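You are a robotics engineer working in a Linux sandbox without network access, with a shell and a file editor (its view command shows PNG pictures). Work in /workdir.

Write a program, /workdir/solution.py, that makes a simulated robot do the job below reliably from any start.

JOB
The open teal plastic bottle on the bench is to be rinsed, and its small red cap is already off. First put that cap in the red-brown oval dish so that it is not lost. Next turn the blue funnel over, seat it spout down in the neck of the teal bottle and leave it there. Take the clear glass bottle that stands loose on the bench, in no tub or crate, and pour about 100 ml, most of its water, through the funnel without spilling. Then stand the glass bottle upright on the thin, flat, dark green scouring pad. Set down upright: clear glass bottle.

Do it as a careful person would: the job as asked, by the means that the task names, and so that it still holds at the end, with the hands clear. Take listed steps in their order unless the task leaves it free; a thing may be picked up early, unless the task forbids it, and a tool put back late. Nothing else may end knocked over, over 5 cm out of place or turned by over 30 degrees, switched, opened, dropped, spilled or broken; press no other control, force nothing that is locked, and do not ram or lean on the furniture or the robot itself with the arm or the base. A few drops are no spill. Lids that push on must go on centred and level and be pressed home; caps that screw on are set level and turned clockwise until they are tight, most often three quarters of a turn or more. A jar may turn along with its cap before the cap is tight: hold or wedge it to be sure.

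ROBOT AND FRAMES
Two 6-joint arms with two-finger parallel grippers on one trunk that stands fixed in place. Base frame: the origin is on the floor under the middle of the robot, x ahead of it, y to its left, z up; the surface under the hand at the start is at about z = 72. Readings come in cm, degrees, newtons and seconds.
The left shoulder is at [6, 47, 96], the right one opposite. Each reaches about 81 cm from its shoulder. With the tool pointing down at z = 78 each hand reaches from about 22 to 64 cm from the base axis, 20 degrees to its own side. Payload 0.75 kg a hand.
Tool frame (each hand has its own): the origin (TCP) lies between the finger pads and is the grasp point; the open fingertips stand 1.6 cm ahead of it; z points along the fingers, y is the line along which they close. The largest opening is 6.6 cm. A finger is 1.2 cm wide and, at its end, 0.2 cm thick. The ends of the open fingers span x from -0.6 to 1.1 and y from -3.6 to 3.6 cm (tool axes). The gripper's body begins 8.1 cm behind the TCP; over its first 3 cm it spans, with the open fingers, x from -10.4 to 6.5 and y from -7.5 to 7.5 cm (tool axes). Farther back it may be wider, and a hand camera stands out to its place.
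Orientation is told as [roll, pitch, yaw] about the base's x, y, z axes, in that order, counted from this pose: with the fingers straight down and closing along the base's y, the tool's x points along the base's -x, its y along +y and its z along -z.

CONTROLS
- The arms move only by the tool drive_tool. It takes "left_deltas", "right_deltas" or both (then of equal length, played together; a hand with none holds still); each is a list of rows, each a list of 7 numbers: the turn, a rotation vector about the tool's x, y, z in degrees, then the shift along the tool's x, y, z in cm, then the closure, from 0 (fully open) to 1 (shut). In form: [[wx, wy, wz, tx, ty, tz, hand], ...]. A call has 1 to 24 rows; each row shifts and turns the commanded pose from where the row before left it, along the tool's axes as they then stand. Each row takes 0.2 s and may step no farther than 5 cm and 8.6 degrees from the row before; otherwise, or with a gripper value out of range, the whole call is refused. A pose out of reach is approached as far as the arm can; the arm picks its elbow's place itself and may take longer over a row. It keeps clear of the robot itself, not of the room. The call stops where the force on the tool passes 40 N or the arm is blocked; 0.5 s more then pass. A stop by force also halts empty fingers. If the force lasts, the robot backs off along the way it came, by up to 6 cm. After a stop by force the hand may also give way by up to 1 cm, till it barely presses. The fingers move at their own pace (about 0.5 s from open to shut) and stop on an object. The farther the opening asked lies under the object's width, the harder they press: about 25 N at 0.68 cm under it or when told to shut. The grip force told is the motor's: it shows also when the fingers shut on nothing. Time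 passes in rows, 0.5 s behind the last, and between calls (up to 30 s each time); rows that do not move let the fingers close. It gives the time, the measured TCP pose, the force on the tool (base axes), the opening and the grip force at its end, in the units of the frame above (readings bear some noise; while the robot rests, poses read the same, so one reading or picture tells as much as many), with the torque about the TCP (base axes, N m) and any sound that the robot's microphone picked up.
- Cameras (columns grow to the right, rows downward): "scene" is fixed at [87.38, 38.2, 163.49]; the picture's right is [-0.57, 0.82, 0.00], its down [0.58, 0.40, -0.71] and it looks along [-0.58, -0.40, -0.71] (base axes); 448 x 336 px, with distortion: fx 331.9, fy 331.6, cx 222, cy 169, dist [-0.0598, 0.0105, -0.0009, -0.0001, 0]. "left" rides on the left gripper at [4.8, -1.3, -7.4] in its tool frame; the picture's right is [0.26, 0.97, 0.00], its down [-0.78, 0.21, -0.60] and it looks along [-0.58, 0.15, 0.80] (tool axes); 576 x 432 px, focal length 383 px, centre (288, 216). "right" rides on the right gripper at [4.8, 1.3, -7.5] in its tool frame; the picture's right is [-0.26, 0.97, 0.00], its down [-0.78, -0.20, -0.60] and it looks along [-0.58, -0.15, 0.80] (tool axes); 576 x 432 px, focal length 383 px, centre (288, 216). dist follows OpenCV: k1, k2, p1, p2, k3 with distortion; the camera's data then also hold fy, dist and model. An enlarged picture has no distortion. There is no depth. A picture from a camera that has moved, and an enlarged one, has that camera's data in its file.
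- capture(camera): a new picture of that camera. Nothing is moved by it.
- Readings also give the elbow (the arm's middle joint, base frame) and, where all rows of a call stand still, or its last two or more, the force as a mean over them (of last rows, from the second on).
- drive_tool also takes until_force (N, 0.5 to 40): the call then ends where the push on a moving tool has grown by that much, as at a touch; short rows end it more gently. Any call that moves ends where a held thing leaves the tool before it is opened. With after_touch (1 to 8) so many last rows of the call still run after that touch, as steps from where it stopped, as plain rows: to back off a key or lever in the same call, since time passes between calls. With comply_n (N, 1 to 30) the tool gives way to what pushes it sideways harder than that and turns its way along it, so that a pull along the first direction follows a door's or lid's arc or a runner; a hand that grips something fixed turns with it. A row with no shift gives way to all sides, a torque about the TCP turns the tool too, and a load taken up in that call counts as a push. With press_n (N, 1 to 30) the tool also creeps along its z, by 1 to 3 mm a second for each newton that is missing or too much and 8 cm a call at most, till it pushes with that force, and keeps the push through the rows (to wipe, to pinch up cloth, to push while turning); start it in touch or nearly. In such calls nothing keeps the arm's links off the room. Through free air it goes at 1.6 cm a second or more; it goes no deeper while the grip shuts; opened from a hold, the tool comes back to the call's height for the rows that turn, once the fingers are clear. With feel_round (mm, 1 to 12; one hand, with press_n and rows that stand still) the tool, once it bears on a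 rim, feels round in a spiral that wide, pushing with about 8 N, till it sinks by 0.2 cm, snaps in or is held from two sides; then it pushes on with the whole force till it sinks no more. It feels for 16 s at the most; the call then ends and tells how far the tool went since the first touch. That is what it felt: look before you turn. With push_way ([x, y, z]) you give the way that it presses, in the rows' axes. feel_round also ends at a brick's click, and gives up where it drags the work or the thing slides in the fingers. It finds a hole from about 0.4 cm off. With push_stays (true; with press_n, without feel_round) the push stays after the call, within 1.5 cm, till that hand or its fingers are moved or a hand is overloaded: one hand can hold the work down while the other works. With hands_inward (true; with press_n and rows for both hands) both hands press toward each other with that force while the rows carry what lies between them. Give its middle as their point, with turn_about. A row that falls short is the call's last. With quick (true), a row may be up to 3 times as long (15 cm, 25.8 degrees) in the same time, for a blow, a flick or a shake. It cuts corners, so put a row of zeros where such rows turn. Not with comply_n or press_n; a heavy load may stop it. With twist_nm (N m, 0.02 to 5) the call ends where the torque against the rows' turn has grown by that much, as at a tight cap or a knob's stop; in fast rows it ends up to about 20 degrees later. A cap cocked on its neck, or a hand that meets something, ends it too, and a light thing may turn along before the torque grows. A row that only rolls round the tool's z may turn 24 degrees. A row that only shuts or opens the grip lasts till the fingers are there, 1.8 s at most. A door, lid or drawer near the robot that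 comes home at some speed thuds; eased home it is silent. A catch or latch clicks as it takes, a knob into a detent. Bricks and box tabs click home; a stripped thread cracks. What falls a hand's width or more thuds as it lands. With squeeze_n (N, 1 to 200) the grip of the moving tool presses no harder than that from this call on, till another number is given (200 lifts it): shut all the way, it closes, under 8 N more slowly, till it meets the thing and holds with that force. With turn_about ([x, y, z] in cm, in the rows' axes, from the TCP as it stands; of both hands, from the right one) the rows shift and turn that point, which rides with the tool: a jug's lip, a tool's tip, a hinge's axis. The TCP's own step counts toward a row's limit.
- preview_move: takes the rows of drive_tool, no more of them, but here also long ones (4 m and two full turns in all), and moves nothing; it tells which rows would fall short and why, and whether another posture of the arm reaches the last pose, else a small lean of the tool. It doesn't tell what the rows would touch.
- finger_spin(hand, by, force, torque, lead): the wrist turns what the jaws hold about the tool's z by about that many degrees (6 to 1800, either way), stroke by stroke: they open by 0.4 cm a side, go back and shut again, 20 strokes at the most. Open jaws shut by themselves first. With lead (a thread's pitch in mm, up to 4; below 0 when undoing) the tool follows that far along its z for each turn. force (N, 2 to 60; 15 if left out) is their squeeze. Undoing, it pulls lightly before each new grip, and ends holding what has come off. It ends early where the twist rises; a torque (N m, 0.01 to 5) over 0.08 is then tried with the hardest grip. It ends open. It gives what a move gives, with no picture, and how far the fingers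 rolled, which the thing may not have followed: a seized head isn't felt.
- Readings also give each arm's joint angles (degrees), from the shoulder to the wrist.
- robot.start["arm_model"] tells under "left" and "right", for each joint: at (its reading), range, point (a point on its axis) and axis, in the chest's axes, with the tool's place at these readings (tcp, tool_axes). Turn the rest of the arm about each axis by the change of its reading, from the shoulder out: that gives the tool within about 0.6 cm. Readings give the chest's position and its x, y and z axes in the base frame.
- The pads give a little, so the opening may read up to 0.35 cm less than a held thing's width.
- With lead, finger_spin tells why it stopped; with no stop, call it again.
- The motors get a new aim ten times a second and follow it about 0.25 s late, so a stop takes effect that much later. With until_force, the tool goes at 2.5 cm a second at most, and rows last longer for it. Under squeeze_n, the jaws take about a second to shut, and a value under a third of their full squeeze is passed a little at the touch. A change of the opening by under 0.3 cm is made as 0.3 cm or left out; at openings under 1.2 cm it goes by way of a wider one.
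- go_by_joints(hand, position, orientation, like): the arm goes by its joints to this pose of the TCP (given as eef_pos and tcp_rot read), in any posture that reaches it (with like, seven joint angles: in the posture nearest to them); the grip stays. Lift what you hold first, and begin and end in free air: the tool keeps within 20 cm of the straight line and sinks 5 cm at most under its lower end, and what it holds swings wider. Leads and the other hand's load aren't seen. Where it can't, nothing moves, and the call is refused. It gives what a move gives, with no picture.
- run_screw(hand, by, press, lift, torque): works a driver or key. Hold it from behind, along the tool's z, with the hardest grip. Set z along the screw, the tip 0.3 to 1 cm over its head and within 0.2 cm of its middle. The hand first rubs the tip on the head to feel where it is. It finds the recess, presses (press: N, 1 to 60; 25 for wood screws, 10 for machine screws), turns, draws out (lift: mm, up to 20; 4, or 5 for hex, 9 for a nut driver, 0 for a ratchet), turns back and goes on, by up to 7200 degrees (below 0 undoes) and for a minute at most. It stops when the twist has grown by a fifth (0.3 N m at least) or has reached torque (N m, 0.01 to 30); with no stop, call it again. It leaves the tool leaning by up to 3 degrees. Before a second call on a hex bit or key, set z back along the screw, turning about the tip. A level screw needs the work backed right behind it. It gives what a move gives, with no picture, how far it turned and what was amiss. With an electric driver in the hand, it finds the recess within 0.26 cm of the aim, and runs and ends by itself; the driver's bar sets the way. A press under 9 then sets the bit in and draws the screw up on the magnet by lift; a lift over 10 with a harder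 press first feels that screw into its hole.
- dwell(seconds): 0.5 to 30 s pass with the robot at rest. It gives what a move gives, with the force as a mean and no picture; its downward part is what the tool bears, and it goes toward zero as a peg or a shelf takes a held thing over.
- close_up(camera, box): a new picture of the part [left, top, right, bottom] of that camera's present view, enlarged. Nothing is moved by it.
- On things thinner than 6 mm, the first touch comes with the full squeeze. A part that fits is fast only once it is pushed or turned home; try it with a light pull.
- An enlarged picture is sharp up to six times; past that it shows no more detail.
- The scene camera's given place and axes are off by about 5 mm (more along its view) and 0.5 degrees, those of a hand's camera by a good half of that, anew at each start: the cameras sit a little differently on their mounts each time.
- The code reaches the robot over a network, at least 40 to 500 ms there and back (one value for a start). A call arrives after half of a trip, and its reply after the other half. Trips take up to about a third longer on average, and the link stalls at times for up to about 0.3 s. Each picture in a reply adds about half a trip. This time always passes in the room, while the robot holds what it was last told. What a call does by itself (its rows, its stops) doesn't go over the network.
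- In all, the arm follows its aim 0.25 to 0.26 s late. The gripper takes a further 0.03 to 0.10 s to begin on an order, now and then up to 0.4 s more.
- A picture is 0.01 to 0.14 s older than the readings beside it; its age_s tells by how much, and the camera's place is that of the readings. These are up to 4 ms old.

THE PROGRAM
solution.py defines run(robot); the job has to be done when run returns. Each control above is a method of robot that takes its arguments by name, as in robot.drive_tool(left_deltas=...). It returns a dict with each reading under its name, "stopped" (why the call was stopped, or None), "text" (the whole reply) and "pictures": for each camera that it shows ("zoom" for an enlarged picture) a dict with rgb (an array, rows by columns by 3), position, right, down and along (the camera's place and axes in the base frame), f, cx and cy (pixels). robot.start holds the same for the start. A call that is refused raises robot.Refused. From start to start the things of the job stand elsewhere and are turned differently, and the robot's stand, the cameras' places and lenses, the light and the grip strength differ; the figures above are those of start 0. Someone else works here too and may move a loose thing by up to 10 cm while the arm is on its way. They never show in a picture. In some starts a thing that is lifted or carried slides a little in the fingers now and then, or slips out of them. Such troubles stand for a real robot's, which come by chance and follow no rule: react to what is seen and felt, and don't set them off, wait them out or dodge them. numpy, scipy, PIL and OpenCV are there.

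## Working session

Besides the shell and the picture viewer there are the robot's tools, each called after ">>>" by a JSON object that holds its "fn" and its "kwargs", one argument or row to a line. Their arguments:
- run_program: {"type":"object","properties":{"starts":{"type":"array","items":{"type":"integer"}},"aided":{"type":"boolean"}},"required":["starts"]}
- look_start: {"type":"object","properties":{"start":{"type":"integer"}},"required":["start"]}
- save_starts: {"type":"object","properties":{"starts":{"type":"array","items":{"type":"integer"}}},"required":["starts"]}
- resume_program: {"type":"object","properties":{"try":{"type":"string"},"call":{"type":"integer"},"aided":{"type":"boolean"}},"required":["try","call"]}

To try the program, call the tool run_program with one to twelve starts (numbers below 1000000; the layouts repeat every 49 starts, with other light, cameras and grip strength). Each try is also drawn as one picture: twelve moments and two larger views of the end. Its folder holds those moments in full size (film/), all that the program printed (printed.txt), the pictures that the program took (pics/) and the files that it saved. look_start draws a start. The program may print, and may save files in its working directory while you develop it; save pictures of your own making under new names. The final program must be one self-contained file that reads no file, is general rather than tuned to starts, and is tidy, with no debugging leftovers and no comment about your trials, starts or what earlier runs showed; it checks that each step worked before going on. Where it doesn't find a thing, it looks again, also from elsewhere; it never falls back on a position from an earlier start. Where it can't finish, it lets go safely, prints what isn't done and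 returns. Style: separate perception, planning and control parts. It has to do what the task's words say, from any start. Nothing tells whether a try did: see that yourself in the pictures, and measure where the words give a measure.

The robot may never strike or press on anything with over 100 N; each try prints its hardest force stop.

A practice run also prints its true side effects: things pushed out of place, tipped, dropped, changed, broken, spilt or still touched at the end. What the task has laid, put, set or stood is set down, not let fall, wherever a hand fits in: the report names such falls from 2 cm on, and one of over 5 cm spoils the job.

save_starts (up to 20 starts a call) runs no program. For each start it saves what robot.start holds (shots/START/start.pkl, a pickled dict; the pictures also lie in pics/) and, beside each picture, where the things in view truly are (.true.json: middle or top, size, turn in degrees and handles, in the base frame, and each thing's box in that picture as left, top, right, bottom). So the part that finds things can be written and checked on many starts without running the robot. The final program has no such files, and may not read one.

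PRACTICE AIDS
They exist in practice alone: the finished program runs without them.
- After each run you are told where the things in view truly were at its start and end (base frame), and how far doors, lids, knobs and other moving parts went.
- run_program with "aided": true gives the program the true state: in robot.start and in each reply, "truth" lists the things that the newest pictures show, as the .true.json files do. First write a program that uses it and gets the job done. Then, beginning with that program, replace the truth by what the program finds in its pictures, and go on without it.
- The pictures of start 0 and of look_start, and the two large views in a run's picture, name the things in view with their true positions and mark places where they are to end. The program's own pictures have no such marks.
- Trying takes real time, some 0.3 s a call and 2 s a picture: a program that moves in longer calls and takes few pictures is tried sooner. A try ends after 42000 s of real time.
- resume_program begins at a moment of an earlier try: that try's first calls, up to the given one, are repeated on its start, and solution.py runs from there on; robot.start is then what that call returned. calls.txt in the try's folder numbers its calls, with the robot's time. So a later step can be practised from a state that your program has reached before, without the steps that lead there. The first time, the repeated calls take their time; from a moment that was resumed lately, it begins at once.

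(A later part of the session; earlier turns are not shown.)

```bash
cd /workdir && cat src/kin.py src/cam.py src/see.py
```

```text
"""Put the cap in the dish, seat the funnel in the teal bottle, pour 100 ml through it and stand the glass bottle on the pad.

Perception fits outlines of the things to the pictures, and reads the water line in the glass bottle.
Planning keeps a model of the bench and chooses grips, postures and paths in it.
Control drives the arms, aims their cameras, and runs and checks the steps.

Lengths are in cm and angles in degrees. A pose is a 4 x 4 matrix in the base frame unless another frame is named.
"""

from collections import namedtuple
from contextlib import suppress
from copy import copy
from itertools import product

import cv2
import numpy as np
from scipy.ndimage import gaussian_filter1d, map_coordinates
from scipy.optimize import brentq
from scipy.spatial.distance import cdist
from scipy.spatial.transform import Rotation

# ========================================================================================================================
# Geometry
# ========================================================================================================================

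UP = np.array([0.0, 0.0, 1.0])
TOOL_DOWN = np.diag([-1.0, 1.0, -1.0])  # the axes from which the tool's angles are counted


def unit(v):
    v = np.asarray(v, float)
    return v / max(np.linalg.norm(v), 1e-12)


def turn(axis, degrees):
    """Rotation matrix for a turn about an axis."""
    x, y, z = unit(axis)
    k = np.array([[0, -z, y], [z, 0, -x], [-y, x, 0]])
    a = np.radians(degrees)
    return np.eye(3) + np.sin(a) * k + (1 - np.cos(a)) * k @ k


def turn_onto(a, b):
    """The least turn that takes direction a to direction b."""
    return turn(np.cross(a, b), np.degrees(np.arccos(np.clip(unit(a) @ unit(b), -1, 1))))


def rotvec(R):
    return Rotation.from_matrix(R).as_rotvec(degrees=True)


def from_rotvec(w):
    return Rotation.from_rotvec(w, degrees=True).as_matrix()


def pose(R, p):
    T = np.eye(4)
    T[:3, :3], T[:3, 3] = R, p
    return T


def shifted(T, by):
    return pose(T[:3, :3], T[:3, 3] + by)


def inverse(T):
    return pose(T[:3, :3].T, -T[:3, :3].T @ T[:3, 3])


def apply(T, points):
    return np.asarray(points, float) @ T[:3, :3].T + T[:3, 3]


def lean(T):
    return np.degrees(np.arccos(np.clip(T[2, 2], -1, 1)))


def wrap(degrees):
    return (degrees + 180.0) % 360.0 - 180.0


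def pose_from_reading(position, angles):
    return pose(Rotation.from_euler("xyz", angles, degrees=True).as_matrix() @ TOOL_DOWN, position)


def about_y(degrees):
    c, s = np.cos(np.radians(degrees)), np.sin(np.radians(degrees))
    o, i = np.zeros_like(c), np.ones_like(c)
    return np.stack([c, o, s, o, i, o, -s, o, c], -1).reshape(np.shape(c) + (3, 3))


def about_z(degrees):
    c, s = np.cos(np.radians(degrees)), np.sin(np.radians(degrees))
    o, i = np.zeros_like(c), np.ones_like(c)
    return np.stack([c, -s, o, s, c, o, o, o, i], -1).reshape(np.shape(c) + (3, 3))


def tool_axes(azimuth, dip):
    """Tool axes with the fingers pointing along `azimuth`, `dip` degrees below level, and closing level."""
    return about_z(azimuth) @ about_y(90.0 + dip)


def distance(A, B):
    """How far two poses lie apart, in cm and in degrees."""
    return np.linalg.norm(A[:3, 3] - B[:3, 3]), np.linalg.norm(rotvec(A[:3, :3].T @ B[:3, :3]))


def straight(A, B, stride):
    """Poses from just after A up to B, about `stride` cm or 3 * `stride` degrees apart."""
    shift, twist = distance(A, B)
    n = max(1, int(np.ceil(max(shift, twist / 3) / stride)))
    w = rotvec(A[:3, :3].T @ B[:3, :3])
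    return [pose(A[:3, :3] @ from_rotvec(w * k / n), A[:3, 3] + (B[:3, 3] - A[:3, 3]) * k / n) for k in range(1, n + 1)]
# ========================================================================================================================
# Perception
# ========================================================================================================================

BENCH, BENCH_EDGE = 72.0, 20.0  # the height of its top, and how far ahead it begins


def ramp(x, a, b):
    return np.clip((x - a) / (b - a), 0.0, 1.0)


class Colour:
    """A range of hue (degrees), saturation and brightness (0 to 255), with soft borders."""

    def __init__(self, hue, saturation, brightness=(12, 25), too_vivid=(300, 301)):
        self.hue, self.saturation, self.brightness, self.too_vivid = hue, saturation, brightness, too_vivid

    def likeness(self, h, s, v):
        a, b, c, d = self.hue
        h = b + wrap(h - b)
        vivid = ramp(s, *self.too_vivid) * ramp(v, 30, 60)
        return ramp(h, a, b) * ramp(h, d, c) * ramp(s, *self.saturation) * ramp(v, *self.brightness) * (1 - vivid)


class View:
    """A picture with its camera; `frame` takes camera axes (right, down, along) to the base frame."""

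    def __init__(self, picture, hand=None, screens=()):
        self.rgb = np.ascontiguousarray(picture["rgb"], np.uint8)
        axes = np.array([picture["right"], picture["down"], picture["along"]], float).T
        self.frame = pose(Rotation.from_matrix(axes).as_matrix(), picture["position"])
        self.eye = self.frame[:3, 3]
        self.f = float(picture["f"])
        self.K = np.array([[self.f, 0, picture["cx"]], [0, picture.get("fy", self.f), picture["cy"]], [0, 0, 1]], float)
        self.dist = np.array(picture.get("dist", np.zeros(5)), float)
        self.height, self.width = self.rgb.shape[:2]
        self.hand = hand
        self.smooth = cv2.GaussianBlur(self.rgb.astype(np.float32), (0, 0), 0.7)
        h, s, v = np.moveaxis(cv2.cvtColor(self.smooth, cv2.COLOR_RGB2HSV), -1, 0)
        self.hsv = h, 255 * s, v
        self.maps = {}
        self.open = np.ones((self.height, self.width), np.float32)
        for points in screens:
            self.screen(points)

    def project(self, points):
        """Pixels of points; those behind or far beside the camera land far outside the picture."""
        p = apply(inverse(self.frame), points)
        depth = np.maximum(p[..., 2], 1e-3)
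        x, y = p[..., 0] / depth, p[..., 1] / depth
        shrink = np.minimum(1.0, 20.0 / np.maximum(np.hypot(x, y), 1e-9))
        x, y = x * shrink, y * shrink
        if self.dist.any():
            k1, k2, p1, p2, _ = self.dist
            r2 = np.minimum(x * x + y * y, 1.5)
            gain = 1 + k1 * r2 + k2 * r2 * r2
            x, y = x * gain + 2 * p1 * x * y + p2 * (r2 + 2 * x * x), y * gain + p1 * (r2 + 2 * y * y) + 2 * p2 * x * y
        return np.stack([self.K[0, 0] * x + self.K[0, 2] - 0.5, self.K[1, 1] * y + self.K[1, 2] - 0.5], -1)

    def screen(self, points, margin=3):
        """Mark the part of the picture that a convex body hides."""
        hull = cv2.convexHull(np.round(self.project(points)).astype(np.int32))
        cv2.fillConvexPoly(self.open, hull, 0.0)
        cv2.polylines(self.open, [hull], True, 0.0, 2 * margin + 1)

    def without(self, colours):
        """This view with its patches of these colours marked as hidden."""
        view = copy(self)
        for colour in colours:
            patches = cv2.morphologyEx(np.uint8(self.likeness(colour) > 0.85), cv2.MORPH_OPEN, np.ones((5, 5), np.uint8))
            view.open = view.open * (1 - cv2.dilate(patches, np.ones((7, 7), np.uint8)))
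        return view

    def likeness(self, colour):
        if colour not in self.maps:
            self.maps[colour] = colour.likeness(*self.hsv).astype(np.float32)
        return self.maps[colour]

    def sample(self, image, points):
        """Values of an image of this view at a table of points; zero outside the picture."""
        uv = self.project(points).astype(np.float32)
        return cv2.remap(image, uv[..., 0], uv[..., 1], cv2.INTER_LINEAR)

    def shows(self, points):
        return self.sample(self.open, np.reshape(points, (-1, 1, 3))).reshape(np.shape(points)[:-1]) > 0.99
def ring(height, a, b=None, squareness=2.0, count=48):
    """Points on a level circle, ellipse or rounded rectangle with the half axes a and b."""
    t = np.linspace(0, 2 * np.pi, count, endpoint=False)
    c, s = np.cos(t), np.sin(t)
    x, y = np.sign(c) * np.abs(c) ** (2 / squareness), np.sign(s) * np.abs(s) ** (2 / squareness)
    return np.c_[a * x, (a if b is None else b) * y, np.full(count, float(height))]


def solid(*rings):
    """A convex body, given by its level sections."""
    return np.vstack([ring(*r) for r in rings])


def horizon(points, eye):
    """Corners of a convex body's outline as seen from `eye`, and the outward normals of the edges that follow them."""
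    d = points - eye
    d /= np.linalg.norm(d, axis=1, keepdims=True)
    middle = unit(d.mean(0))
    u = unit(np.cross(middle, [0.3, 0.5, 0.81]))
    flat = np.c_[d @ u, d @ np.cross(middle, u)] / np.maximum(d @ middle, 0.02)[:, None]
    order = cv2.convexHull((flat * 1000).astype(np.float32), returnPoints=False)[:, 0]
    normals = np.cross(d[order], np.roll(d[order], -1, 0))
    normals /= np.linalg.norm(normals, axis=1, keepdims=True) + 1e-15
    return points[order], normals * -np.sign(normals @ middle)[:, None]


class Patch:
    """A region of one colour: the union of some convex bodies."""

    def __init__(self, colour, *bodies):
        self.colour, self.bodies = colour, bodies

    def outline(self, T, eye, count):
        """About `count` points spread along the outline, and the outward directions there."""
        hulls = [horizon(apply(T, body), eye) for body in self.bodies]
        runs = [np.r_[0, np.cumsum(np.linalg.norm(np.cross(np.roll(p, -1, 0) - p, p - eye), axis=1))] for p, _ in hulls]
        step = sum(run[-1] for run in runs) / count
        points, normals = [], []
        for k, ((corners, outward), run) in enumerate(zip(hulls, runs)):
            at = np.interp(np.arange(0, run[-1], step), run, np.arange(len(run)))
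            edge = np.minimum(at.astype(int), len(corners) - 1)
            p = corners[edge] + (at - edge)[:, None] * (np.roll(corners, -1, 0) - corners)[edge]
            beside = p + 0.08 * outward[edge] - eye
            free = np.ones(len(p), bool)
            for _, other in hulls[:k] + hulls[k + 1:]:
                free &= (beside @ other.T).max(1) > 0
            points.append(p[free])
            normals.append(outward[edge][free])
        return np.vstack(points), np.vstack(normals)


class Band(Patch):
    """The near half of a strip round a cylinder: a label on clear glass. Unless it is `whole`, it has no lower edge."""

    def __init__(self, colour, radius, low, high, whole=True):
        super().__init__(colour)
        self.radius, self.low, self.high, self.whole = radius, low, high, whole

    def outline(self, T, eye, count):
        x, y, _ = apply(inverse(T), eye)
        facing, half = np.arctan2(y, x), np.arccos(min(self.radius / np.hypot(x, y), 0.99))
        around = facing + half * np.linspace(-0.75, 0.75, count // 4)
        upward = np.linspace(self.low + 0.3, self.high - 0.3, count // 4)
        borders = [(around, self.high, 1), (facing + half, upward, 0), (facing - half, upward, 0)]
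        points, edges, ways = [], [], []
        for a, heights, up in borders + [(around, self.low, -1)] * self.whole:
            a, heights = np.broadcast_arrays(a, heights)
            out = np.c_[np.cos(a), np.sin(a), 0 * a]
            points.append(self.radius * out + heights[:, None] * UP)
            edges.append(np.cross(UP, out) if up else 0 * out + UP)
            ways.append(0 * out + up * UP if up else out)
        points, edges, ways = apply(T, np.vstack(points)), np.vstack(edges) @ T[:3, :3].T, np.vstack(ways) @ T[:3, :3].T
        normals = np.cross(edges, points - eye)
        normals /= np.linalg.norm(normals, axis=1, keepdims=True)
        return points, normals * np.sign(np.sum(normals * ways, 1))[:, None]


class Thing:
    """What the program knows of a thing. Its frame lies in the middle of its foot, z up.

    `patch` is how it looks and `balls` the room that it takes. `yaws` are the turns in which to search for it,
    `enough` is the share of its outline that has to be seen, and `hiders` are the colours of what may stand in front of it."""

    def __init__(self, name, patch, balls, height, yaws=(0,), enough=0.55, mass=0.0, hiders=()):
        self.name, self.patch, self.balls, self.height = name, patch, np.array(balls, float), height
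        self.yaws, self.enough, self.mass, self.hiders = yaws, enough, mass, hiders


def balls_round(height, a, b, radius, count):
    return [(*p, radius) for p in ring(height, a, b, count=count)]


def balls_upright(*heights_and_radii):
    return [(0, 0, height, radius) for height, radius in heights_and_radii]


RED = Colour((-14, -8, 7, 11), (100, 135), (35, 55))
RED_BROWN = Colour((-2, 3, 14, 19), (80, 115), (20, 35))
BLUE = Colour((200, 210, 250, 262), (25, 55))
TEAL = Colour((156, 166, 196, 206), (30, 60), (8, 16), too_vivid=(185, 235))
ANY_TEAL = Colour((156, 166, 196, 206), (30, 60), (8, 16))
DARK_GREEN = Colour((100, 118, 163, 172), (30, 50))
YELLOW_GREEN = Colour((35, 41, 120, 135), (85, 125), (30, 50))
PALE_YELLOW_GREEN = Colour((29, 36, 125, 140), (35, 65), (25, 40))
CUSHION = Colour((230, 245, 345, 355), (20, 40), (5, 12))
GEAR_COLOURS = Colour((-20, -10, 20, 26), (140, 170)), Colour((140, 150, 240, 250), (130, 160))

CAP = Thing("red cap", Patch(RED, solid((0, 1.77), (2.6, 1.64), (2.8, 1.54))),
            balls=[(0, 0, 1.4, 2.0)], height=2.8, enough=0.72)
DISH = Thing("oval dish", Patch(RED_BROWN, solid((0, 6.8, 3.4, 2.8), (2.8, 8.4, 4.8, 2.8))),
             balls=balls_round(1.7, 7.4, 4.0, 1.3, 16), height=3.0, yaws=range(0, 180, 20))
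FUNNEL = Thing("funnel", Patch(BLUE, solid((0, 5.75), (0.7, 5.75)), solid((0.7, 5.42), (7.56, 0.78)),
                               solid((7.56, 0.78), (12.5, 0.57))),
               balls=balls_round(0.9, 4.8, 4.8, 1.1, 12) + balls_upright((2.6, 3.4), (6, 1.6), (9, 0.9), (11.8, 0.7)),
               height=12.5)
BOTTLE = Thing("teal bottle", Patch(TEAL, solid((0, 4.1, 3.2, 2.6), (0.8, 4.4, 3.5, 2.6), (16.4, 4.4, 3.5, 2.6),
                                                (17.9, 3.75, 3.1, 2.6), (22.3, 1.73)),
                                    solid((22.3, 1.73), (23.1, 1.51)), solid((23.1, 1.51), (24.5, 1.51))),
               balls=balls_upright(*product((3, 6, 9, 12, 15), [4.6]), (19.5, 3.0), (22.5, 2.0), (24.8, 1.9)),
               height=24.5, yaws=(0, 45, 90, 135))
GLASS = Thing("glass bottle", Band(YELLOW_GREEN, 2.95, 3.1, 6.66),
              balls=balls_upright(*product((2.5, 5, 7.5, 10, 13, 16), [3.2]), (19, 2.2), (21.5, 1.9)),
              height=22.8, enough=0.42, mass=0.5)
PAD = Thing("scouring pad", Patch(DARK_GREEN, solid((0, 6.25, 4.4, 30), (0.5, 6.25, 4.4, 30))),
            balls=[(0, 0, 0, 0.5)], height=0.5, yaws=range(0, 180, 20), enough=0.68, hiders=(ANY_TEAL, BLUE))
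THINGS = (BOTTLE, GLASS, FUNNEL, DISH, CAP, PAD)


def finger_bodies(gap):
    """The two fingers as convex bodies in the tool's frame."""
    corners = np.array([(-0.3, 0, 1.7), (1.15, 0, 1.7), (-0.3, 0.35, 1.7), (1.15, 0.35, 1.7),
                        (-1.3, 0, -4), (2.6, 0, -4), (-1.3, 2.4, -4), (2.6, 2.4, -4), (-1.6, 0, -7), (2.6, 0, -7)])
    return [(corners + [0, gap / 2 - 0.08, 0]) * [1, side, 1] for side in (1, -1)]


class Sighting:
    """A thing's pose as one view shows it; `support` is the share of its outline in view that lies on an edge."""

    def __init__(self, T, view, support, in_view):
        self.T, self.view, self.support, self.in_view = T, view, support, in_view
        self.range = np.linalg.norm(T[:3, 3] - view.eye)
        self.doubt = (1.3 if view.hand is None else 0.4 + 0.05 * self.range) / np.clip(support * in_view / 0.6, 0.5, 1.0)


def search(view, thing, places, turns, keep):
    """The likeliest poses among these places and turns, by the thing's colour inside and outside its outline."""
    likeness = view.likeness(thing.patch.colour)
    tiles = np.round((places - places.mean(0)) / 12.0)
    found = []
    for tile in np.unique(tiles, axis=0):
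        here = places[np.all(tiles == tile, axis=1)]
        for R in turns:
            points, normals = thing.patch.outline(pose(R, here.mean(0)), view.eye, 64)
            points, middle = points - here.mean(0), points.mean(0) - here.mean(0)
            tinted = view.sample(likeness, here[:, None] + (points[::4] + middle) / 2).mean(1)
            tinted += view.sample(likeness, here[:, None] + (points - 0.4 * normals)[::2]).mean(1)
            some = here[tinted > 0.1]
            if len(some):
                at = some[:, None] + points
                shown = view.sample(view.open, at)
                inner, outer = view.sample(likeness, at - 0.4 * normals), view.sample(likeness, at + 0.7 * normals)
                core = view.sample(likeness, (at + some[:, None] + middle) / 2)
                score = np.sum(shown * (0.8 * inner + 0.2 * core - 0.7 * outer), 1) / (shown.sum(1) + 0.15 * len(points))
                found.append((score.max(), pose(R, some[score.argmax()])))
    best = []
    for score, T in sorted(found, key=lambda a: -a[0]):
        if score > 0.12 and len(best) < keep and all(distance(T, other)[0] > 4 for other in best):
            best.append(T)
    return best


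def edges_near(view, colour, points, normals, reach):
    """How far along the normals (pixels) the colour ends, and how clearly."""
    scale = np.linalg.norm(points - view.eye, axis=1) / view.f
    step = max(0.25, reach / 12)
    width = max(3, round(1.5 / step))
    t = step * np.arange(-12 - width, 13 + width)
    line = points[:, None] + normals[:, None] * (scale[:, None] * t)[..., None]
    total = np.cumsum(view.sample(view.likeness(colour), line), 1)
    inner = (total[:, width:-width] - total[:, :-2 * width]) / width
    outer = (total[:, 2 * width:] - total[:, width:-width]) / width
    t = t[width:-width]
    shown = view.sample(view.open, line)
    shown = shown[:, :-2 * width] * shown[:, 2 * width:] > 0.98
    strength = (inner - outer) * shown
    best = np.argmax(strength * (1 - 0.4 * (t / reach) ** 2), 1)
    rows = np.arange(len(points))
    if reach > 3:
        return t[best] + step / 2, strength[rows, best]
    rgb = view.sample(view.smooth, line)
    contrast = np.linalg.norm(rgb[:, width + 2:2 - width] - rgb[:, width - 2:-2 - width], axis=-1)
    sharp = np.argmax(contrast * (np.abs(t - t[best][:, None]) < 2.1), 1)
    return t[sharp], strength[rows, best]


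def fit(view, thing, start, slack=(3.0, 1.5, 4.0), reach=1.5):
    """Fit a thing's outline to a view. `slack` is how far it may be from `start`: across and along its axis (cm), and in tilt."""
    T, middle = start, [0, 0, thing.height / 2]
    (across, along, tilt), axes = slack, start[:3, :3]
    prior = 1 / np.array([across, across, along, *np.radians([tilt, tilt, 30.0 if len(thing.yaws) > 1 else 0.01])])
    widest = reach * view.f / np.linalg.norm(apply(T, middle) - view.eye)
    for pixels in [r for r in (48, 24, 24, 12, 12, 6, 6) if r < max(1.5 * widest, 7)] + [3, 3]:
        centre = apply(T, middle)
        points, normals = thing.patch.outline(T, view.eye, 160)
        offset, strength = edges_near(view, thing.patch.colour, points, normals, pixels)
        gain = view.f / np.linalg.norm(points - view.eye, axis=1)
        J = (np.c_[normals @ axes, np.cross(points - centre, normals) @ axes] * gain[:, None])[strength > 0.3]
        e, shown = offset[strength > 0.3], view.shows(points)
        if len(e) < 8:
            return Sighting(T, view, 0.0, shown.mean())
        moved = np.r_[(centre - apply(start, middle)) @ axes, np.radians(rotvec(axes.T @ T[:3, :3]))]
        x = np.zeros(6)
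        for spread in (pixels, pixels / 2, pixels / 3, pixels / 4, pixels / 4):
            w = 0.1 / (pixels / 4) ** 2 / (1 + ((e - J @ x) / spread) ** 2)
            x = np.linalg.solve(J.T @ (J * w[:, None]) + np.diag(prior ** 2), J.T @ (w * e) - prior ** 2 * moved)
        R = axes @ from_rotvec(np.degrees(moved[3:] + x[3:]))
        T = pose(R, centre + axes @ x[:3] - R @ middle)
    tolerance = 1.2 + 0.04 * np.linalg.norm(J[:, :3], axis=1)
    return Sighting(T, view, np.sum(np.abs(e - J @ x) < tolerance) / max(shown.sum(), 1), shown.mean())


def spot(view, thing, places):
    """A sighting of a thing that stands on the bench at one of the places, or None."""
    slack = (3.0, 0.6, 1.0) if view.hand is None else (3.0, 2.0, 4.0)
    seen = [fit(view, thing, T, slack) for T in search(view, thing, places, [about_z(yaw) for yaw in thing.yaws], 3)]
    seen = [s for s in seen if s.support > thing.enough and s.in_view > 0.55 and abs(s.T[2, 3] - BENCH) < 1.5 + 0.07 * s.range]
    return max(seen, key=lambda s: s.support, default=None)


def track(view, thing, T, spread, tilt=4.0):
    """A sighting of a thing within about `spread` cm of where it is expected, or None."""
    view, steps = view.without(thing.hiders), np.linspace(-spread, spread, 17)
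    across = np.stack(np.meshgrid(steps, steps), -1).reshape(-1, 2) @ view.frame[:3, :2].T
    along = spread * unit(T[:3, 3] - view.eye)
    starts = [start for depth in (0, -0.6, 0.6)
              for start in search(view, thing, T[:3, 3] + depth * along + across, [T[:3, :3]], 1)]
    seen = [fit(view, thing, start, (spread, spread, tilt), reach) for start in starts + [T] for reach in (0.5, 1.2)]
    seen = [s for s in seen if s.support > 0.45 and s.in_view > 0.1 and distance(s.T, T)[0] < 2 * spread + 0.03 * s.range]
    return max(seen, key=lambda s: s.support - 0.02 * distance(s.T, T)[0] / spread, default=None)


def near_wall(view, T, radius, heights, angles):
    """A table of points on a cylinder about the z axis of T, in that frame; the angles count from the side facing the camera."""
    x, y, _ = apply(inverse(T), view.eye)
    z, angle = np.meshgrid(heights, np.arctan2(y, x) + angles, indexing="ij")
    return np.stack([radius * np.cos(angle), radius * np.sin(angle), z], -1)


def slide_seen(view, thing, T, gap):
    """How far a held thing has slid towards its foot since it was at T, or None if that cannot be seen.

    It shows in where the glass bottle's label or the funnel's spout ends. The cap has no room to slide."""
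    slides = np.arange(4.5, -4.5, -0.025)
    if thing is GLASS:
        strip, lines = near_wall(view, T, GLASS.patch.radius, GLASS.patch.high - slides, np.linspace(-0.7, 0.7, 40)), 40
    elif thing is FUNNEL:
        strip, lines = near_wall(view, T, 0.57, FUNNEL.height - slides, 0.0) + np.linspace([0, -1.2, 0], [0, 1.2, 0], 25), 5
        slides -= 2.2 * (gap - 1.62)  # the gap tells how deep the spout lies between the fingers, which shifts its picture
    else:
        return 0.0
    colour = np.sort(view.sample(view.likeness(thing.patch.colour), apply(T, strip)), 1)[:, -lines:].mean(1)
    total = np.cumsum(colour)
    edge = (total[12:-24] - total[:-36]) / 12 - (total[36:] - total[12:-24]) / 24
    return slides[12 + edge.argmax()] if edge.max() > 0.4 else None


def glass_offset(view, T):
    """By how much the held glass bottle lies off the pose T, in that frame, as the top of its label shows."""
    hem = Thing(GLASS.name, Band(PALE_YELLOW_GREEN, GLASS.patch.radius, 5.2, GLASS.patch.high, whole=False), GLASS.balls, 15.6)
    seen = max((fit(view, hem, T, (0.5, 0.5, 0.1), reach) for reach in (0.15, 0.3, 0.6)), key=lambda s: s.support)
    return (inverse(T) @ seen.T)[:3, 3]


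Offset = namedtuple("Offset", "vector pairs")


def offset_between(views, first, second, spread):
    """From a point on one thing to a point on another, each given as (thing, expected pose, point), by the views that show both.

    The error in a camera's place cancels in this, and so does its tilt where the teal bottle shows the vertical.
    Returns the offset with each such view's two sightings, or None."""
    weight, total, pairs, plumb = np.zeros((3, 3)), np.zeros(3), [], second[0] is BOTTLE
    for view in views:
        a = track(view, *first[:2], spread, tilt=6.0)
        b = track(view, *second[:2], spread, tilt=0.5 if plumb and view.hand is None else 6.0)
        if a and b and b.support > (0.6 if plumb else second[0].enough - 0.15):
            level = turn_onto(b.T[:3, 2], UP) if plumb else np.eye(3)
            start, end = apply(a.T, first[2]), apply(b.T, second[2])
            ray = level @ unit(end - view.eye)
            W = min(a.support, b.support) ** 2 * (np.eye(3) - (1 - (5 / b.range) ** 2) * np.outer(ray, ray))
            weight, total = weight + W, total + W @ level @ (end - start)
            pairs.append((a, b))
    return Offset(np.linalg.solve(weight, total), pairs) if pairs else None


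def well_seen(offset, support):
    """Whether a hand has seen the second thing of an offset with this support, and the first either clearly or not alone."""
    return any(b.view.hand and b.support > support and (a.support > 0.55 or len(offset.pairs) > 1) for a, b in offset.pairs)


def parallax(offset):
    """The widest angle between the views that went into an offset."""
    rays = np.array([unit(seen.T[:3, 3] - seen.view.eye) for seen, _ in offset.pairs])
    return np.degrees(np.arccos(min(np.abs(rays @ rays.T).min(), 1.0)))


def righting(offset):
    """The turn that sets the first thing of an offset upright, if two clear views agree on how it leans."""
    axes = [seen.T[:3, 2] for seen, _ in offset.pairs if seen.support > 0.7]
    agreed = len(axes) == 2 and np.linalg.norm(axes[0] - axes[1]) < 0.11
    return turn_onto(unit(np.mean(axes, 0)), UP) if agreed else np.eye(3)


def cap_in_dish(view, dish):
    """A sighting of the cap on the floor of the dish, against which it stands out by its brightness alone, or None."""
    floor = apply(dish, np.vstack([ring(0.5, a, a / 2) for a in (2, 4, 6)]))
    dark = np.median(view.sample(view.hsv[2], floor[:, None])[view.shows(floor)]) if view.shows(floor).any() else 255.0
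    bright = Colour((-14, -8, 12, 16), (80, 110), (1.2 * dark, 1.45 * dark))
    top = Thing(CAP.name, Patch(bright, solid((2.6, 1.64), (2.8, 1.56))), CAP.balls, CAP.height)
    places = apply(dish, bench_grid((-6, 6.1), (-3, 3.1), 0.4).reshape(-1, 3) + (0.4 - BENCH) * UP)
    seen = [fit(view, top, T, (1.0, 0.7, 4.0), 0.5) for T in search(view, top, places, [dish[:3, :3]], 2)]
    return max((s for s in seen if s.support > 0.45 and s.in_view > 0.5), key=lambda s: s.support, default=None)


def bench_grid(xs, ys, step):
    """A table of points on the bench."""
    return np.stack(np.meshgrid(np.arange(*xs, step), np.arange(*ys, step), BENCH, indexing="ij"), -1)[:, :, 0]


def find_clutter(views, cells, poses):
    """The bench cells that every view of them shows covered by crates or tubs, which are large and strongly coloured.

    `poses` are those of the job's things. As rims overhang, all that lies well beyond these things counts as covered too,
    and so do cells that no view shows if they lie near covered ones."""
    seen, bare = np.zeros(cells.shape[:2], bool), np.zeros(cells.shape[:2], bool)
    for view in views:
        for thing, T in poses.items():
            view.screen(apply(T, np.vstack(thing.patch.bodies or [solid((0, 3), (thing.height, 2))])), 8 if view.hand else 3)
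        gear = np.zeros_like(view.open)
        for colour in GEAR_COLOURS:
            vivid = cv2.morphologyEx(np.uint8(view.likeness(colour) * view.open > 0.5), cv2.MORPH_OPEN, np.ones((3, 3), np.uint8))
            for contour in cv2.findContours(vivid, cv2.RETR_EXTERNAL, cv2.CHAIN_APPROX_SIMPLE)[0]:
                if cv2.contourArea(cv2.convexHull(contour)) > (0.06 * view.f) ** 2:
                    cv2.fillConvexPoly(gear, cv2.convexHull(contour), 1.0)
        shown, covered = view.shows(cells), view.sample(gear, cells) > 0.5
        seen |= shown & covered
        bare |= shown & ~covered & (view.sample(cv2.blur(view.likeness(CUSHION), (9, 9)), cells) < 0.2)
    for T in poses.values():
        bare |= np.linalg.norm(cells - T[:3, 3], axis=-1) < 10
    bare |= cells[..., 0] <= BENCH_EDGE
    taken = cv2.morphologyEx(np.uint8(seen & ~bare), cv2.MORPH_OPEN, np.ones((3, 3), np.uint8))
    _, blobs = cv2.connectedComponents(taken)
    taken = taken * (np.bincount(blobs.ravel()) > 25)[blobs]
    for _ in range(6):
        taken = cv2.dilate(taken, np.ones((3, 3), np.uint8)) & ~bare
    return taken | (cells[..., 0] > max(T[0, 3] for T in poses.values()) + 10)
```

```bash
cd /workdir && cat src/water.py src/plan.py
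```

```text
GLASS_INSIDE = np.array([(1.1, 2.5), (10.5, 2.5), (12, 2.2), (13.2, 1.3), (14.5, 1.9), (16, 1.8), (18, 1.5),
                         (20, 1.1), (21, 0.8), (22.8, 0.8)])  # heights and radii


def water_volume(up, level):
    """Millilitres in the glass bottle below the plane up . p = level, which is given in the bottle's frame."""
    z, dz = np.linspace(*GLASS_INSIDE[[0, -1], 0], 400, retstep=True)
    r = np.interp(z, *GLASS_INSIDE.T)
    a = np.arccos(np.clip((up[2] * z - level) / (r * max(np.hypot(*up[:2]), 0.02)), -1, 1))
    return dz * np.sum(r * r * (a - np.sin(a) * np.cos(a)))


def water_level(up, volume):
    return brentq(lambda level: water_volume(up, level) - max(volume, 0.1), -30, 30, xtol=0.01)


def water_surface(view, T, ups, least, most):
    """The water's surface in the frame of the glass bottle at T, as (up, level), or None.

    It is the clearest line on the near wall, above the label, that lies square to one of the directions `ups`
    and stands for `least` to `most` millilitres."""
    step, radius = 0.03, GLASS_INSIDE[0, 1]
    wall = near_wall(view, T, radius, np.arange(6.85, 10.8, step), np.arange(-1.0, 1.0, step / radius))
    tangent = np.cross(UP, wall) / radius
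    rgb = cv2.GaussianBlur(np.log(view.sample(view.smooth, apply(T, wall)) + 4), (0, 0), 1.0)
    gradient = np.array(np.gradient(np.stack([rgb.mean(-1), rgb[..., 0] - rgb[..., 2]]), step, axis=(1, 2)))
    along, around = gradient / np.maximum(np.sqrt(np.sum(gradient ** 2, (0, 1))), 0.7)
    clearest, surface = 0.29, None
    for up in ups:
        bins = np.round((wall @ up + 10) / step).astype(int).ravel()
        brighter, browner, length = (np.bincount(bins, a.ravel())
                                     for a in (*(along * up[2] + around * (tangent @ up)), np.hypot(up[2], tangent @ up)))
        clarity = np.sqrt(gaussian_filter1d((brighter ** 2 + browner ** 2) / (length + 40) ** 2, 1.5))
        levels = np.arange(len(clarity)) * step - 10
        clarity *= (levels > water_level(up, least)) & (levels < water_level(up, most))
        if clarity.max() > clearest:
            clearest, surface = clarity.max(), (up, levels[clarity.argmax()])
    return surface


class Gauge:
    """Reads the water in the held glass bottle, and learns its own errors from one filling seen at several tilts."""

    def __init__(self):
        self.misread, self.bias = 0.0, 0.0  # degrees of tilt beyond the arm's reading, and cm by which the line is seen too high
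        self.offsets = []  # of the bottle from its believed pose, view by view

    def _surface(self, view, T, doubt, least, most):
        T = T @ pose(np.eye(3), np.median(self.offsets[-7:], 0))
        ups = [turn(np.cross(UP, T[2, :3]), self.misread + more) @ T[2, :3] for more in np.arange(-doubt, doubt + 0.1, 0.5)]
        return water_surface(view, T, ups, least, most)

    def calibrate(self, standing, looks, least, most):
        """Learn from a sighting of the standing bottle and (view, pose) pairs at growing tilts; returns the filling or None."""
        self.offsets = [glass_offset(view, T) for view, T in looks]
        found = [(*surface, lean(T)) for view, T in looks for surface in [self._surface(view, T, 8, least, most)] if surface]
        if len(found) < 4:
            return None
        filling = np.median([water_volume(up, level) for up, level, _ in found[:4]])
        upright = water_surface(standing.view, standing.T, [UP], filling - 14, filling + 14)
        filling = water_volume(*upright) if upright else filling
        self.misread = np.median([np.degrees(np.arccos(up[2])) - tilt for up, _, tilt in found[-4:]])
        self.bias = np.median([(level - water_level(up, filling)) / np.hypot(*up[:2]) for up, level, _ in found[-4:]])
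        return filling

    def read(self, view, T, least, most):
        """The millilitres in the glass bottle at T, or None."""
        self.offsets.append(glass_offset(view, T))
        surface = self._surface(view, T, 2, least, most)
        return surface and water_volume(surface[0], surface[1] - self.bias)
# ========================================================================================================================
# Planning
# ========================================================================================================================

TALL = BENCH + 36.0  # no other gear on the bench stands higher
EASY_LIFT, HARD_LIFT = 10.8, 12.0  # N m on a shoulder: up to the first it surely rises, past the second it may stall
STAND = np.array([17.0, 83.0])  # front and top of the robot's own stand
HAND_BALLS = np.array([(0, 0, -10.5, 3.0), (0, 4.8, -9.8, 2.7), (0, -4.8, -9.8, 2.7), (4.4, 0, -8.6, 2.2),
                       (-4.5, 0, -10.8, 2.5), (-8.2, 0, -10.4, 2.6), (0, 0, -14.5, 3.6), (0, 0, -19, 3.8)])
FINGER_BALLS = np.array([(0.4, 0.1, 0.6, 0.9), (0.5, 0.7, -2.2, 1.5), (0.6, 1.2, -5.5, 2.1)])


class Kinematics:
    """Closed-form kinematics of one arm: waist, shoulder, elbow and a roll-pitch-roll wrist."""

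    JOINTS = [0, 1, 3, 4, 5, 6]

    def __init__(self, model, chest):
        T, points, axes = np.eye(4), [], []
        for j in self.JOINTS:
            point, axis = np.array(model["point"][j]), model["axis"][j]
            points.append(apply(T, point))
            axes.append(T[:3, :3] @ axis)
            R = turn(axis, -model["at"][j])
            T = T @ pose(R, point - R @ point)
        self.shoulder = points[1] + chest
        self.upper = points[2] - points[1]
        self.fore = np.linalg.norm(points[4] - points[2])
        self.hand = np.linalg.norm(apply(T, model["tcp"]) - points[4])
        self.sign = np.sign([axis[np.argmax(np.abs(axis))] for axis in axes])
        self.limits = np.array(model["range"])[self.JOINTS]

    def frames(self, q):
        """Elbow, wrist, and the tool's position and axes, for joint angles of shape (..., 6)."""
        q = np.moveaxis(np.asarray(q, float) * self.sign, -1, 0)
        R = about_z(q[0]) @ about_y(q[1])
        elbow = self.shoulder + R @ self.upper
        R = R @ about_y(q[2])
        wrist = elbow + self.fore * R[..., 2]
        R = R @ about_z(q[3]) @ about_y(q[4]) @ about_z(q[5])
        return elbow, wrist, wrist + self.hand * R[..., 2], R

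    def forward(self, q):
        _, _, tcp, R = self.frames(q)
        return pose(R, tcp)

    def burden(self, q, load):
        """The torque (N m) that the arm's own weight and a load (kg) put on the shoulder."""
        elbow, wrist, tcp, _ = self.frames(q)
        lever = sum(mass * (point - self.shoulder) for mass, point in ((0.96, elbow), (1.01, wrist), (0.41 + load, tcp)))
        return 0.0981 * np.sum(lever * about_z(np.asarray(q, float)[..., 0] * self.sign[0])[..., 0], -1)

    def solutions(self, T, margin=2.0):
        """The joint angles (none, one or two sets) that put the tool at T."""
        x, y, h = T[:3, 3] - self.hand * T[:3, 2] - self.shoulder
        upper, span = np.linalg.norm(self.upper), np.sqrt(x * x + y * y + h * h)
        if not 8.0 < span < upper + self.fore - 0.8:
            return []
        lean = np.degrees(np.arctan2(self.upper[0], self.upper[2]))
        rise = np.degrees(np.arccos((upper ** 2 + span ** 2 - self.fore ** 2) / (2 * upper * span)))
        bend = np.degrees(np.arccos((span ** 2 - upper ** 2 - self.fore ** 2) / (2 * upper * self.fore)))
        waist = np.degrees(np.arctan2(y, x))
        shoulder = np.degrees(np.arctan2(np.hypot(x, y), h)) - rise - lean
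        elbow = bend + lean
        W = (about_z(waist) @ about_y(shoulder + elbow)).T @ T[:3, :3]
        roll = np.degrees(np.arctan2(W[1, 2], W[0, 2]))
        pitch = np.degrees(np.arccos(np.clip(W[2, 2], -1, 1)))
        spin = np.degrees(np.arctan2(W[2, 1], -W[2, 0]))
        found = []
        for wrist in ((roll, pitch, spin), (roll + 180, -pitch, spin + 180)):
            q = wrap(np.array((waist, shoulder, elbow) + wrist) * self.sign)
            if np.all(q > self.limits[:, 0] + margin) and np.all(q < self.limits[:, 1] - margin):
                found.append(q)
        return found

    def nearest(self, T, like, margin=2.0):
        found = self.solutions(T, margin)
        return min(found, key=lambda q: np.abs(q - like).sum()) if found else None

    def drawn_in(self, T, most):
        """The pose T, drawn towards the shoulder by up to `most` cm if it would stretch the arm to its end."""
        span = T[:3, 3] - self.hand * T[:3, 2] - self.shoulder
        excess = np.linalg.norm(span) - np.linalg.norm(self.upper) - self.fore + 2.0
        return shifted(T, -np.clip(excess, 0, most) * unit(span * [1, 1, 0]))


def moved_balls(T, balls):
    return np.c_[apply(T, balls[:, :3]), balls[:, 3]]


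class Room:
    """Where the things are believed to be, and which parts of the bench are taken by other gear."""

    STEP, MOST_SLACK = 2.0, 1.4
    CELLS = bench_grid((0, 110), (-90, 90), STEP)
    REACH = bench_grid((16, 77), (-58, 56), 1.0).reshape(-1, 3)

    def __init__(self):
        self.poses, self.doubts = {}, {}
        self.riders = {}  # for a thing: the thing that sits on it, and its pose there
        self.slack = 0.0  # cm taken off the things' generous balls where there is no way otherwise
        self.set_clutter(np.ones(self.CELLS.shape[:2], np.uint8))

    def set_clutter(self, taken):
        self.free = np.minimum(cv2.distanceTransform(1 - taken, cv2.DIST_L2, 5), 50) * self.STEP

    def put(self, thing, T, doubt):
        self.poses[thing], self.doubts[thing] = T, doubt
        if thing in self.riders:
            rider, seat = self.riders[thing]
            self.put(rider, T @ seat, doubt)

    def seat(self, rider, base, seat):
        self.riders[base] = rider, seat
        self.put(base, self.poses[base], 1.5)

    def shift(self, thing, by, doubt):
        """Move a thing, with what it sits on or carries."""
        base = next((base for base, (rider, _) in self.riders.items() if rider is thing), thing)
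        self.put(base, shifted(self.poses[base], by), doubt)

    def place(self, thing):
        return self.poses[thing][:3, 3]

    def haunts(self, thing):
        """The places on the bench where a thing may be by now."""
        if thing not in self.poses:
            return self.REACH
        return self.REACH[np.linalg.norm(self.REACH - self.place(thing), axis=1) < 14 + self.doubts[thing]]

    def free_spots(self, thing):
        """Places between the two arms where a thing could stand well clear of all else, the best first."""
        spots, balls = bench_grid((28, 60), (-24, 25), 4.0).reshape(-1, 3), self.balls([thing])
        clear = np.minimum((cdist(spots[:, :2], balls[:, :2]) - balls[:, 3]).min(1), self.clutter_gap(spots) - 5)
        merit = np.minimum(clear, 14) - np.linalg.norm(spots - [44, 0, BENCH], axis=1) / 5
        return [spots[k] for k in np.argsort(-merit)[:20] if clear[k] > 8]

    def note(self, thing, seen):
        """Take a sighting of a thing on the bench into account, if it is the best so far or the thing has been moved."""
        T = pose(turn_onto(seen.T[:3, 2], UP) @ seen.T[:3, :3], [*seen.T[:2, 3], BENCH])
        elsewhere = thing in self.poses and distance(T, self.poses[thing])[0] > 1.6 * (seen.doubt + self.doubts[thing])
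        whole = seen.view.hand is None or seen.in_view > 0.9  # a part of a near thing may pass for all of a far one
        if elsewhere and whole or seen.doubt <= self.doubts.get(thing, np.inf):
            self.put(thing, T, seen.doubt)

    def balls(self, skip=()):
        balls = [moved_balls(T, thing.balls) for thing, T in self.poses.items() if thing not in skip]
        return np.vstack([np.zeros((0, 4)), *balls]) - [0, 0, 0, self.slack]

    def clutter_gap(self, points):
        index = np.moveaxis((points[..., :2] - self.CELLS[0, 0, :2]) / self.STEP, -1, 0)
        return np.hypot(map_coordinates(self.free, index, order=1, mode="nearest"), np.maximum(points[..., 2] - TALL, 0))


def arm_balls(arm, q, loaded=True):
    """Balls round the arm, its hand and its load, for a table of joint angles: centres and radii."""
    fingers = FINGER_BALLS + [0, arm.gap / 2, 0, 0]
    balls = [HAND_BALLS, fingers, fingers * [1, -1, 1, 1]]
    if loaded and arm.load:
        balls.append(moved_balls(arm.hold, arm.load.balls))
    balls = np.vstack(balls)
    elbow, wrist, tcp, R = arm.kin.frames(q)
    links = [elbow + share * (wrist - elbow) for share in np.linspace(0, 0.84, 6)]
    centres = np.concatenate([np.stack(links, 1), tcp[:, None] + balls[:, :3] @ np.swapaxes(R, 1, 2)], 1)
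    return centres, np.r_[np.full(len(links), 4.0), balls[:, 3]]


def rest_poses(arm):
    return [pose(tool_axes(0, 90), arm.kin.shoulder + [ahead, 0, 22]) for ahead in (22, 28)]


def efforts(start, path):
    """The steps of a joint path, with the wrist's joints counting less."""
    return np.diff(np.vstack([start, path]), axis=0) * [1, 1, 1, 0.4, 0.4, 0.2]


def heading(start, path):
    """The way in which a joint path sets out."""
    steps = efforts(start, path)
    return unit(steps[np.argmax(np.linalg.norm(steps, axis=1) > 4)])


Plan = namedtuple("Plan", "cost path line label")  # the path leads to the first posture of the line


class Planner:
    """Chooses postures and paths for one arm among the things, the clutter and the other arm."""

    WANTED = np.array([4.0, 4.0, 2.0, 3.0, 7.0])  # cm from: things, other arm, bench, stand, clutter
    NEEDED = np.array([0.2, 1.0, -1.0, 0.0, -1.0])

    def __init__(self, arm, other, room):
        self.arm, self.other, self.room, self.kin = arm, other, room, arm.kin

    def _other_balls(self, ahead=True):
        """Balls round the other arm; with `ahead`, also round its load and along the line that it is about to follow."""
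        centres, radii = arm_balls(self.other, np.vstack([self.other.q, *self.other.ahead * ahead]), ahead)
        return np.c_[centres.reshape(-1, 3), np.tile(radii, len(centres))]

    def gaps(self, q, skip=()):
        """The least clearance from each kind of obstacle over a table of joint angles."""
        centres, radii = arm_balls(self.arm, np.atleast_2d(q))
        x, z = centres[..., 0], centres[..., 2]
        found = []
        for balls in (self.room.balls((*skip, self.arm.load, self.other.load)), self._other_balls()):
            apart = cdist(centres.reshape(-1, 3), balls[:, :3]) - balls[:, 3]
            found.append(apart.min(1, initial=50.0).reshape(x.shape))
        found += [z - BENCH, np.hypot(np.maximum(x - STAND[0], 0), np.maximum(z - STAND[1], 0)), self.room.clutter_gap(centres)]
        return np.array([(gap - radii).min() for gap in found])

    def hidden(self, eye, points, skip):
        """The share of the points that things or the other arm hide from an eye."""
        balls = np.vstack([self.room.balls((*skip, self.other.load)), self._other_balls(False)])
        ways = points - eye
        along = np.clip((balls[:, :3] - eye) @ ways.T / np.sum(ways ** 2, 1), 0, 0.9)
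        miss = np.linalg.norm(eye + along[..., None] * ways - balls[:, None, :3], axis=-1)
        return np.mean(np.any(miss < balls[:, 3:], 0))

    def _joint_line(self, first, poses):
        """The postures that follow these poses from a first one without a jump, or None."""
        line = [first]
        for T in poses:
            q = self.kin.nearest(T, line[-1])
            if q is None or np.abs(q - line[-1]).max() > 22:
                return None
            line.append(q)
        return np.array(line)

    def _strain(self, line, fine, lifted):
        """A cost for a joint near its limit, a full stretch, a heavy lift and, in fine work, a straight wrist."""
        room = np.minimum(line - self.kin.limits[:, 0], self.kin.limits[:, 1] - line).min()
        return (3 * ramp(room, 15, 3) ** 2 + 6 * ramp(line[:, 2].min(), 65, 35) ** 2
                + 5 * max(self.kin.burden(line, lifted).max() - EASY_LIFT, 0) ** 2
                + fine * 5 * ramp(np.abs(line[:, 4]).min(), 28, 5) ** 2)

    def lines(self, options, skip, fine, lifted):
        """For options (cost, key poses, label): the feasible ones as (cost, joint line, label), best first."""
        found = []
        for cost, keys, label in options:
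            starts = self.kin.solutions(keys[0])
            if not starts or not self.kin.solutions(keys[-1]):
                continue
            poses = [T for a, b in zip(keys, keys[1:]) for T in straight(a, b, 2.0)]
            for line in filter(lambda line: line is not None, (self._joint_line(q, poses) for q in starts)):
                gaps = self.gaps(line, skip)
                if np.all(gaps > self.NEEDED):
                    crowding = 10 * np.sum(ramp(gaps, self.WANTED, self.NEEDED) ** 2)
                    travel = np.abs(line[0] - self.arm.q).sum() / 200 + 0.5 * (line[0, 4] * self.arm.q[4] < 0)
                    found.append((cost + crowding + travel + self._strain(line, fine, lifted), line, label))
        return sorted(found, key=lambda a: a[0])

    def _exits(self, q, waist):
        """This posture, others above it and drawn back from it, one raised at the shoulder and one swung to this waist angle."""
        T = self.kin.forward(q)
        back = unit((self.kin.shoulder - T[:3, 3]) * [1, 1, 0])
        ways = [rise * UP + pull for rise in (0, 6, 12, 20, 28, 36) for pull in (0 * back, 10 * back, 20 * back, -8 * T[:3, 2])]
        postures = [self.kin.nearest(shifted(T, way), q) for way in ways[1:]]
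        raised = np.r_[q[0], max(q[1] - 20, min(q[1], -20)), q[2:]]
        return [q, raised, np.r_[waist, q[1:]]] + [a for a in postures if a is not None and abs(a[0] - q[0]) < 50]

    def _leg(self, a, b, least, upright):
        """Whether the straight way between two postures keeps the clearances, and the load upright and light enough."""
        q = np.linspace(a, b, 3 + int(np.abs(b - a).max() / 2.5))
        if upright < 180 and (self.kin.frames(q)[3] @ self.arm.hold[:3, 2])[:, 2].min() < np.cos(np.radians(upright)):
            return False
        if self.arm.load and b[1] < a[1] - 1:
            burdens = self.kin.burden(np.vstack([self.arm.q, q]), self.arm.load.mass)
            if burdens.max() > max(burdens[0] + 0.2, HARD_LIFT):
                return False
        return np.all(self.gaps(q[::5]) >= least) and np.all(self.gaps(q) >= least)

    def route(self, goal, care, upright):
        """Joint waypoints to a posture, or None.

        `care` is the share of the wanted clearance that is kept, and `upright` how far the load may lean on the way."""
        start, wanted = self.arm.q, self.NEEDED + care * (self.WANTED - self.NEEDED)
        at_start, at_goal = (np.minimum(self.gaps(q) - 0.4, wanted) for q in (start, goal))
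        outs = [q for q in self._exits(start, goal[0]) if self._leg(start, q, at_start, upright)]
        ins = [q for q in self._exits(goal, start[0]) if self._leg(q, goal, at_goal, upright)]
        paths = [np.array([a, b, goal]) for a in outs for b in ins]
        paths.sort(key=lambda path: (sum(heading(start, path) @ way > 0.7 for way in self.arm.barred),
                                     np.linalg.norm(efforts(start, path), axis=1).sum()))
        for least in (wanted, np.minimum(at_start, at_goal)):
            for path in paths:
                if self._leg(path[0], path[1], least, upright):
                    return path
        return None

    def choose(self, options, skip=(), fine=True, lifted=0.0, then=None):
        """A plan for the best option that can be reached from here, or None.

        `lifted` is the mass that has to be raised along an option, and `then` plans what is to follow it."""
        weighed, viable = [], []
        for cost, line, label in self.lines(options, skip, fine, lifted):
            if len(weighed) < 12 and all(np.abs(line[0] - q).max() > 18 for q in weighed):
                weighed.append(line[0])
                sequel = then(line[-1], label) if then else Plan(0.0, None, None, None)
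                viable += [(cost + sequel.cost, line, label)] if sequel else []
        leans = (30, 50) if self.arm.load is GLASS else (180,)
        for concession, (care, upright) in enumerate(product((1.0, 0.4), leans)):
            for cost, line, label in sorted(viable, key=lambda a: a[0]):
                path = self.route(line[0], care, upright)
                if path is not None:
                    return Plan(cost + 2 * concession, path, line, label)
        return None

    def holding(self, thing, grip, q):
        """A planner for this arm as it would be at q, with a thing in this grip."""
        arm = copy(self.arm)
        arm.q, arm.load, arm.hold = q, thing, centred(inverse(grip))
        return Planner(arm, self.other, self.room)

    def finding(self, thing, place):
        """A planner for this arm as it would be with both hands empty and at rest, and a thing standing at a place."""
        arms, room = [copy(self.arm), copy(self.other)], copy(self.room)
        for arm in arms:
            arm.q, arm.ahead, arm.load, arm.gap = arm.kin.solutions(rest_poses(arm)[0])[0], [], None, arm.OPENING
        room.poses = {**room.poses, thing: pose(np.eye(3), place)}
        return Planner(*arms, room)

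    def placings(self, place, ways):
        """Options that take the load along these ways about a place."""
        return [(cost, [shifted(T, place) @ inverse(self.arm.hold) for T in keys], label) for cost, keys, label in ways]

    def pickings(self, thing, grips):
        """Options that take up a thing by these grips."""
        T = self.room.poses[thing]
        return [(cost, [T @ shifted(grip, stations[0]), T @ grip, shifted(T @ grip, 7 * UP)], (grip, stations))
                for cost, grip, stations in grips]

    def plan_carry(self, errand):
        """A plan to bring the load to the start of one of the errand's ways."""
        options = self.placings(apply(self.room.poses[errand.target], errand.goal), errand.ways)
        return self.choose(options, errand.skip, lifted=errand.lifted)

    def plan_pick(self, errand):
        """A plan to take up the errand's thing such that it can then be brought to its goal."""
        def then(q, label):
            return self.holding(errand.thing, label[0], q).plan_carry(errand)

        return self.choose(self.pickings(errand.thing, errand.grips), [errand.thing], lifted=errand.thing.mass, then=then)

    def viewpoints(self, points, best_range, best_dip, skip=()):
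        """Options that aim the hand's camera at the middle of some points."""
        past_fingers = unit([0.4, -0.3, 1] if self.arm.load else [0, -0.22, 1])
        for azimuth, steeper, farther in product(range(-120, 121, 15), (0, 15, -15, -30), (0, 6, 12, 20, 30)):
            R = tool_axes(azimuth, best_dip + steeper)
            T = pose(R, np.mean(points, 0) - R @ apply(self.arm.mount, (best_range + farther) * past_fingers))
            if self.kin.solutions(T):
                blocked = self.hidden(apply(T, self.arm.mount[:3, 3]), np.array(points), skip)
                yield 15 * blocked + farther / 5 + abs(steeper) / 15, [T], T
```

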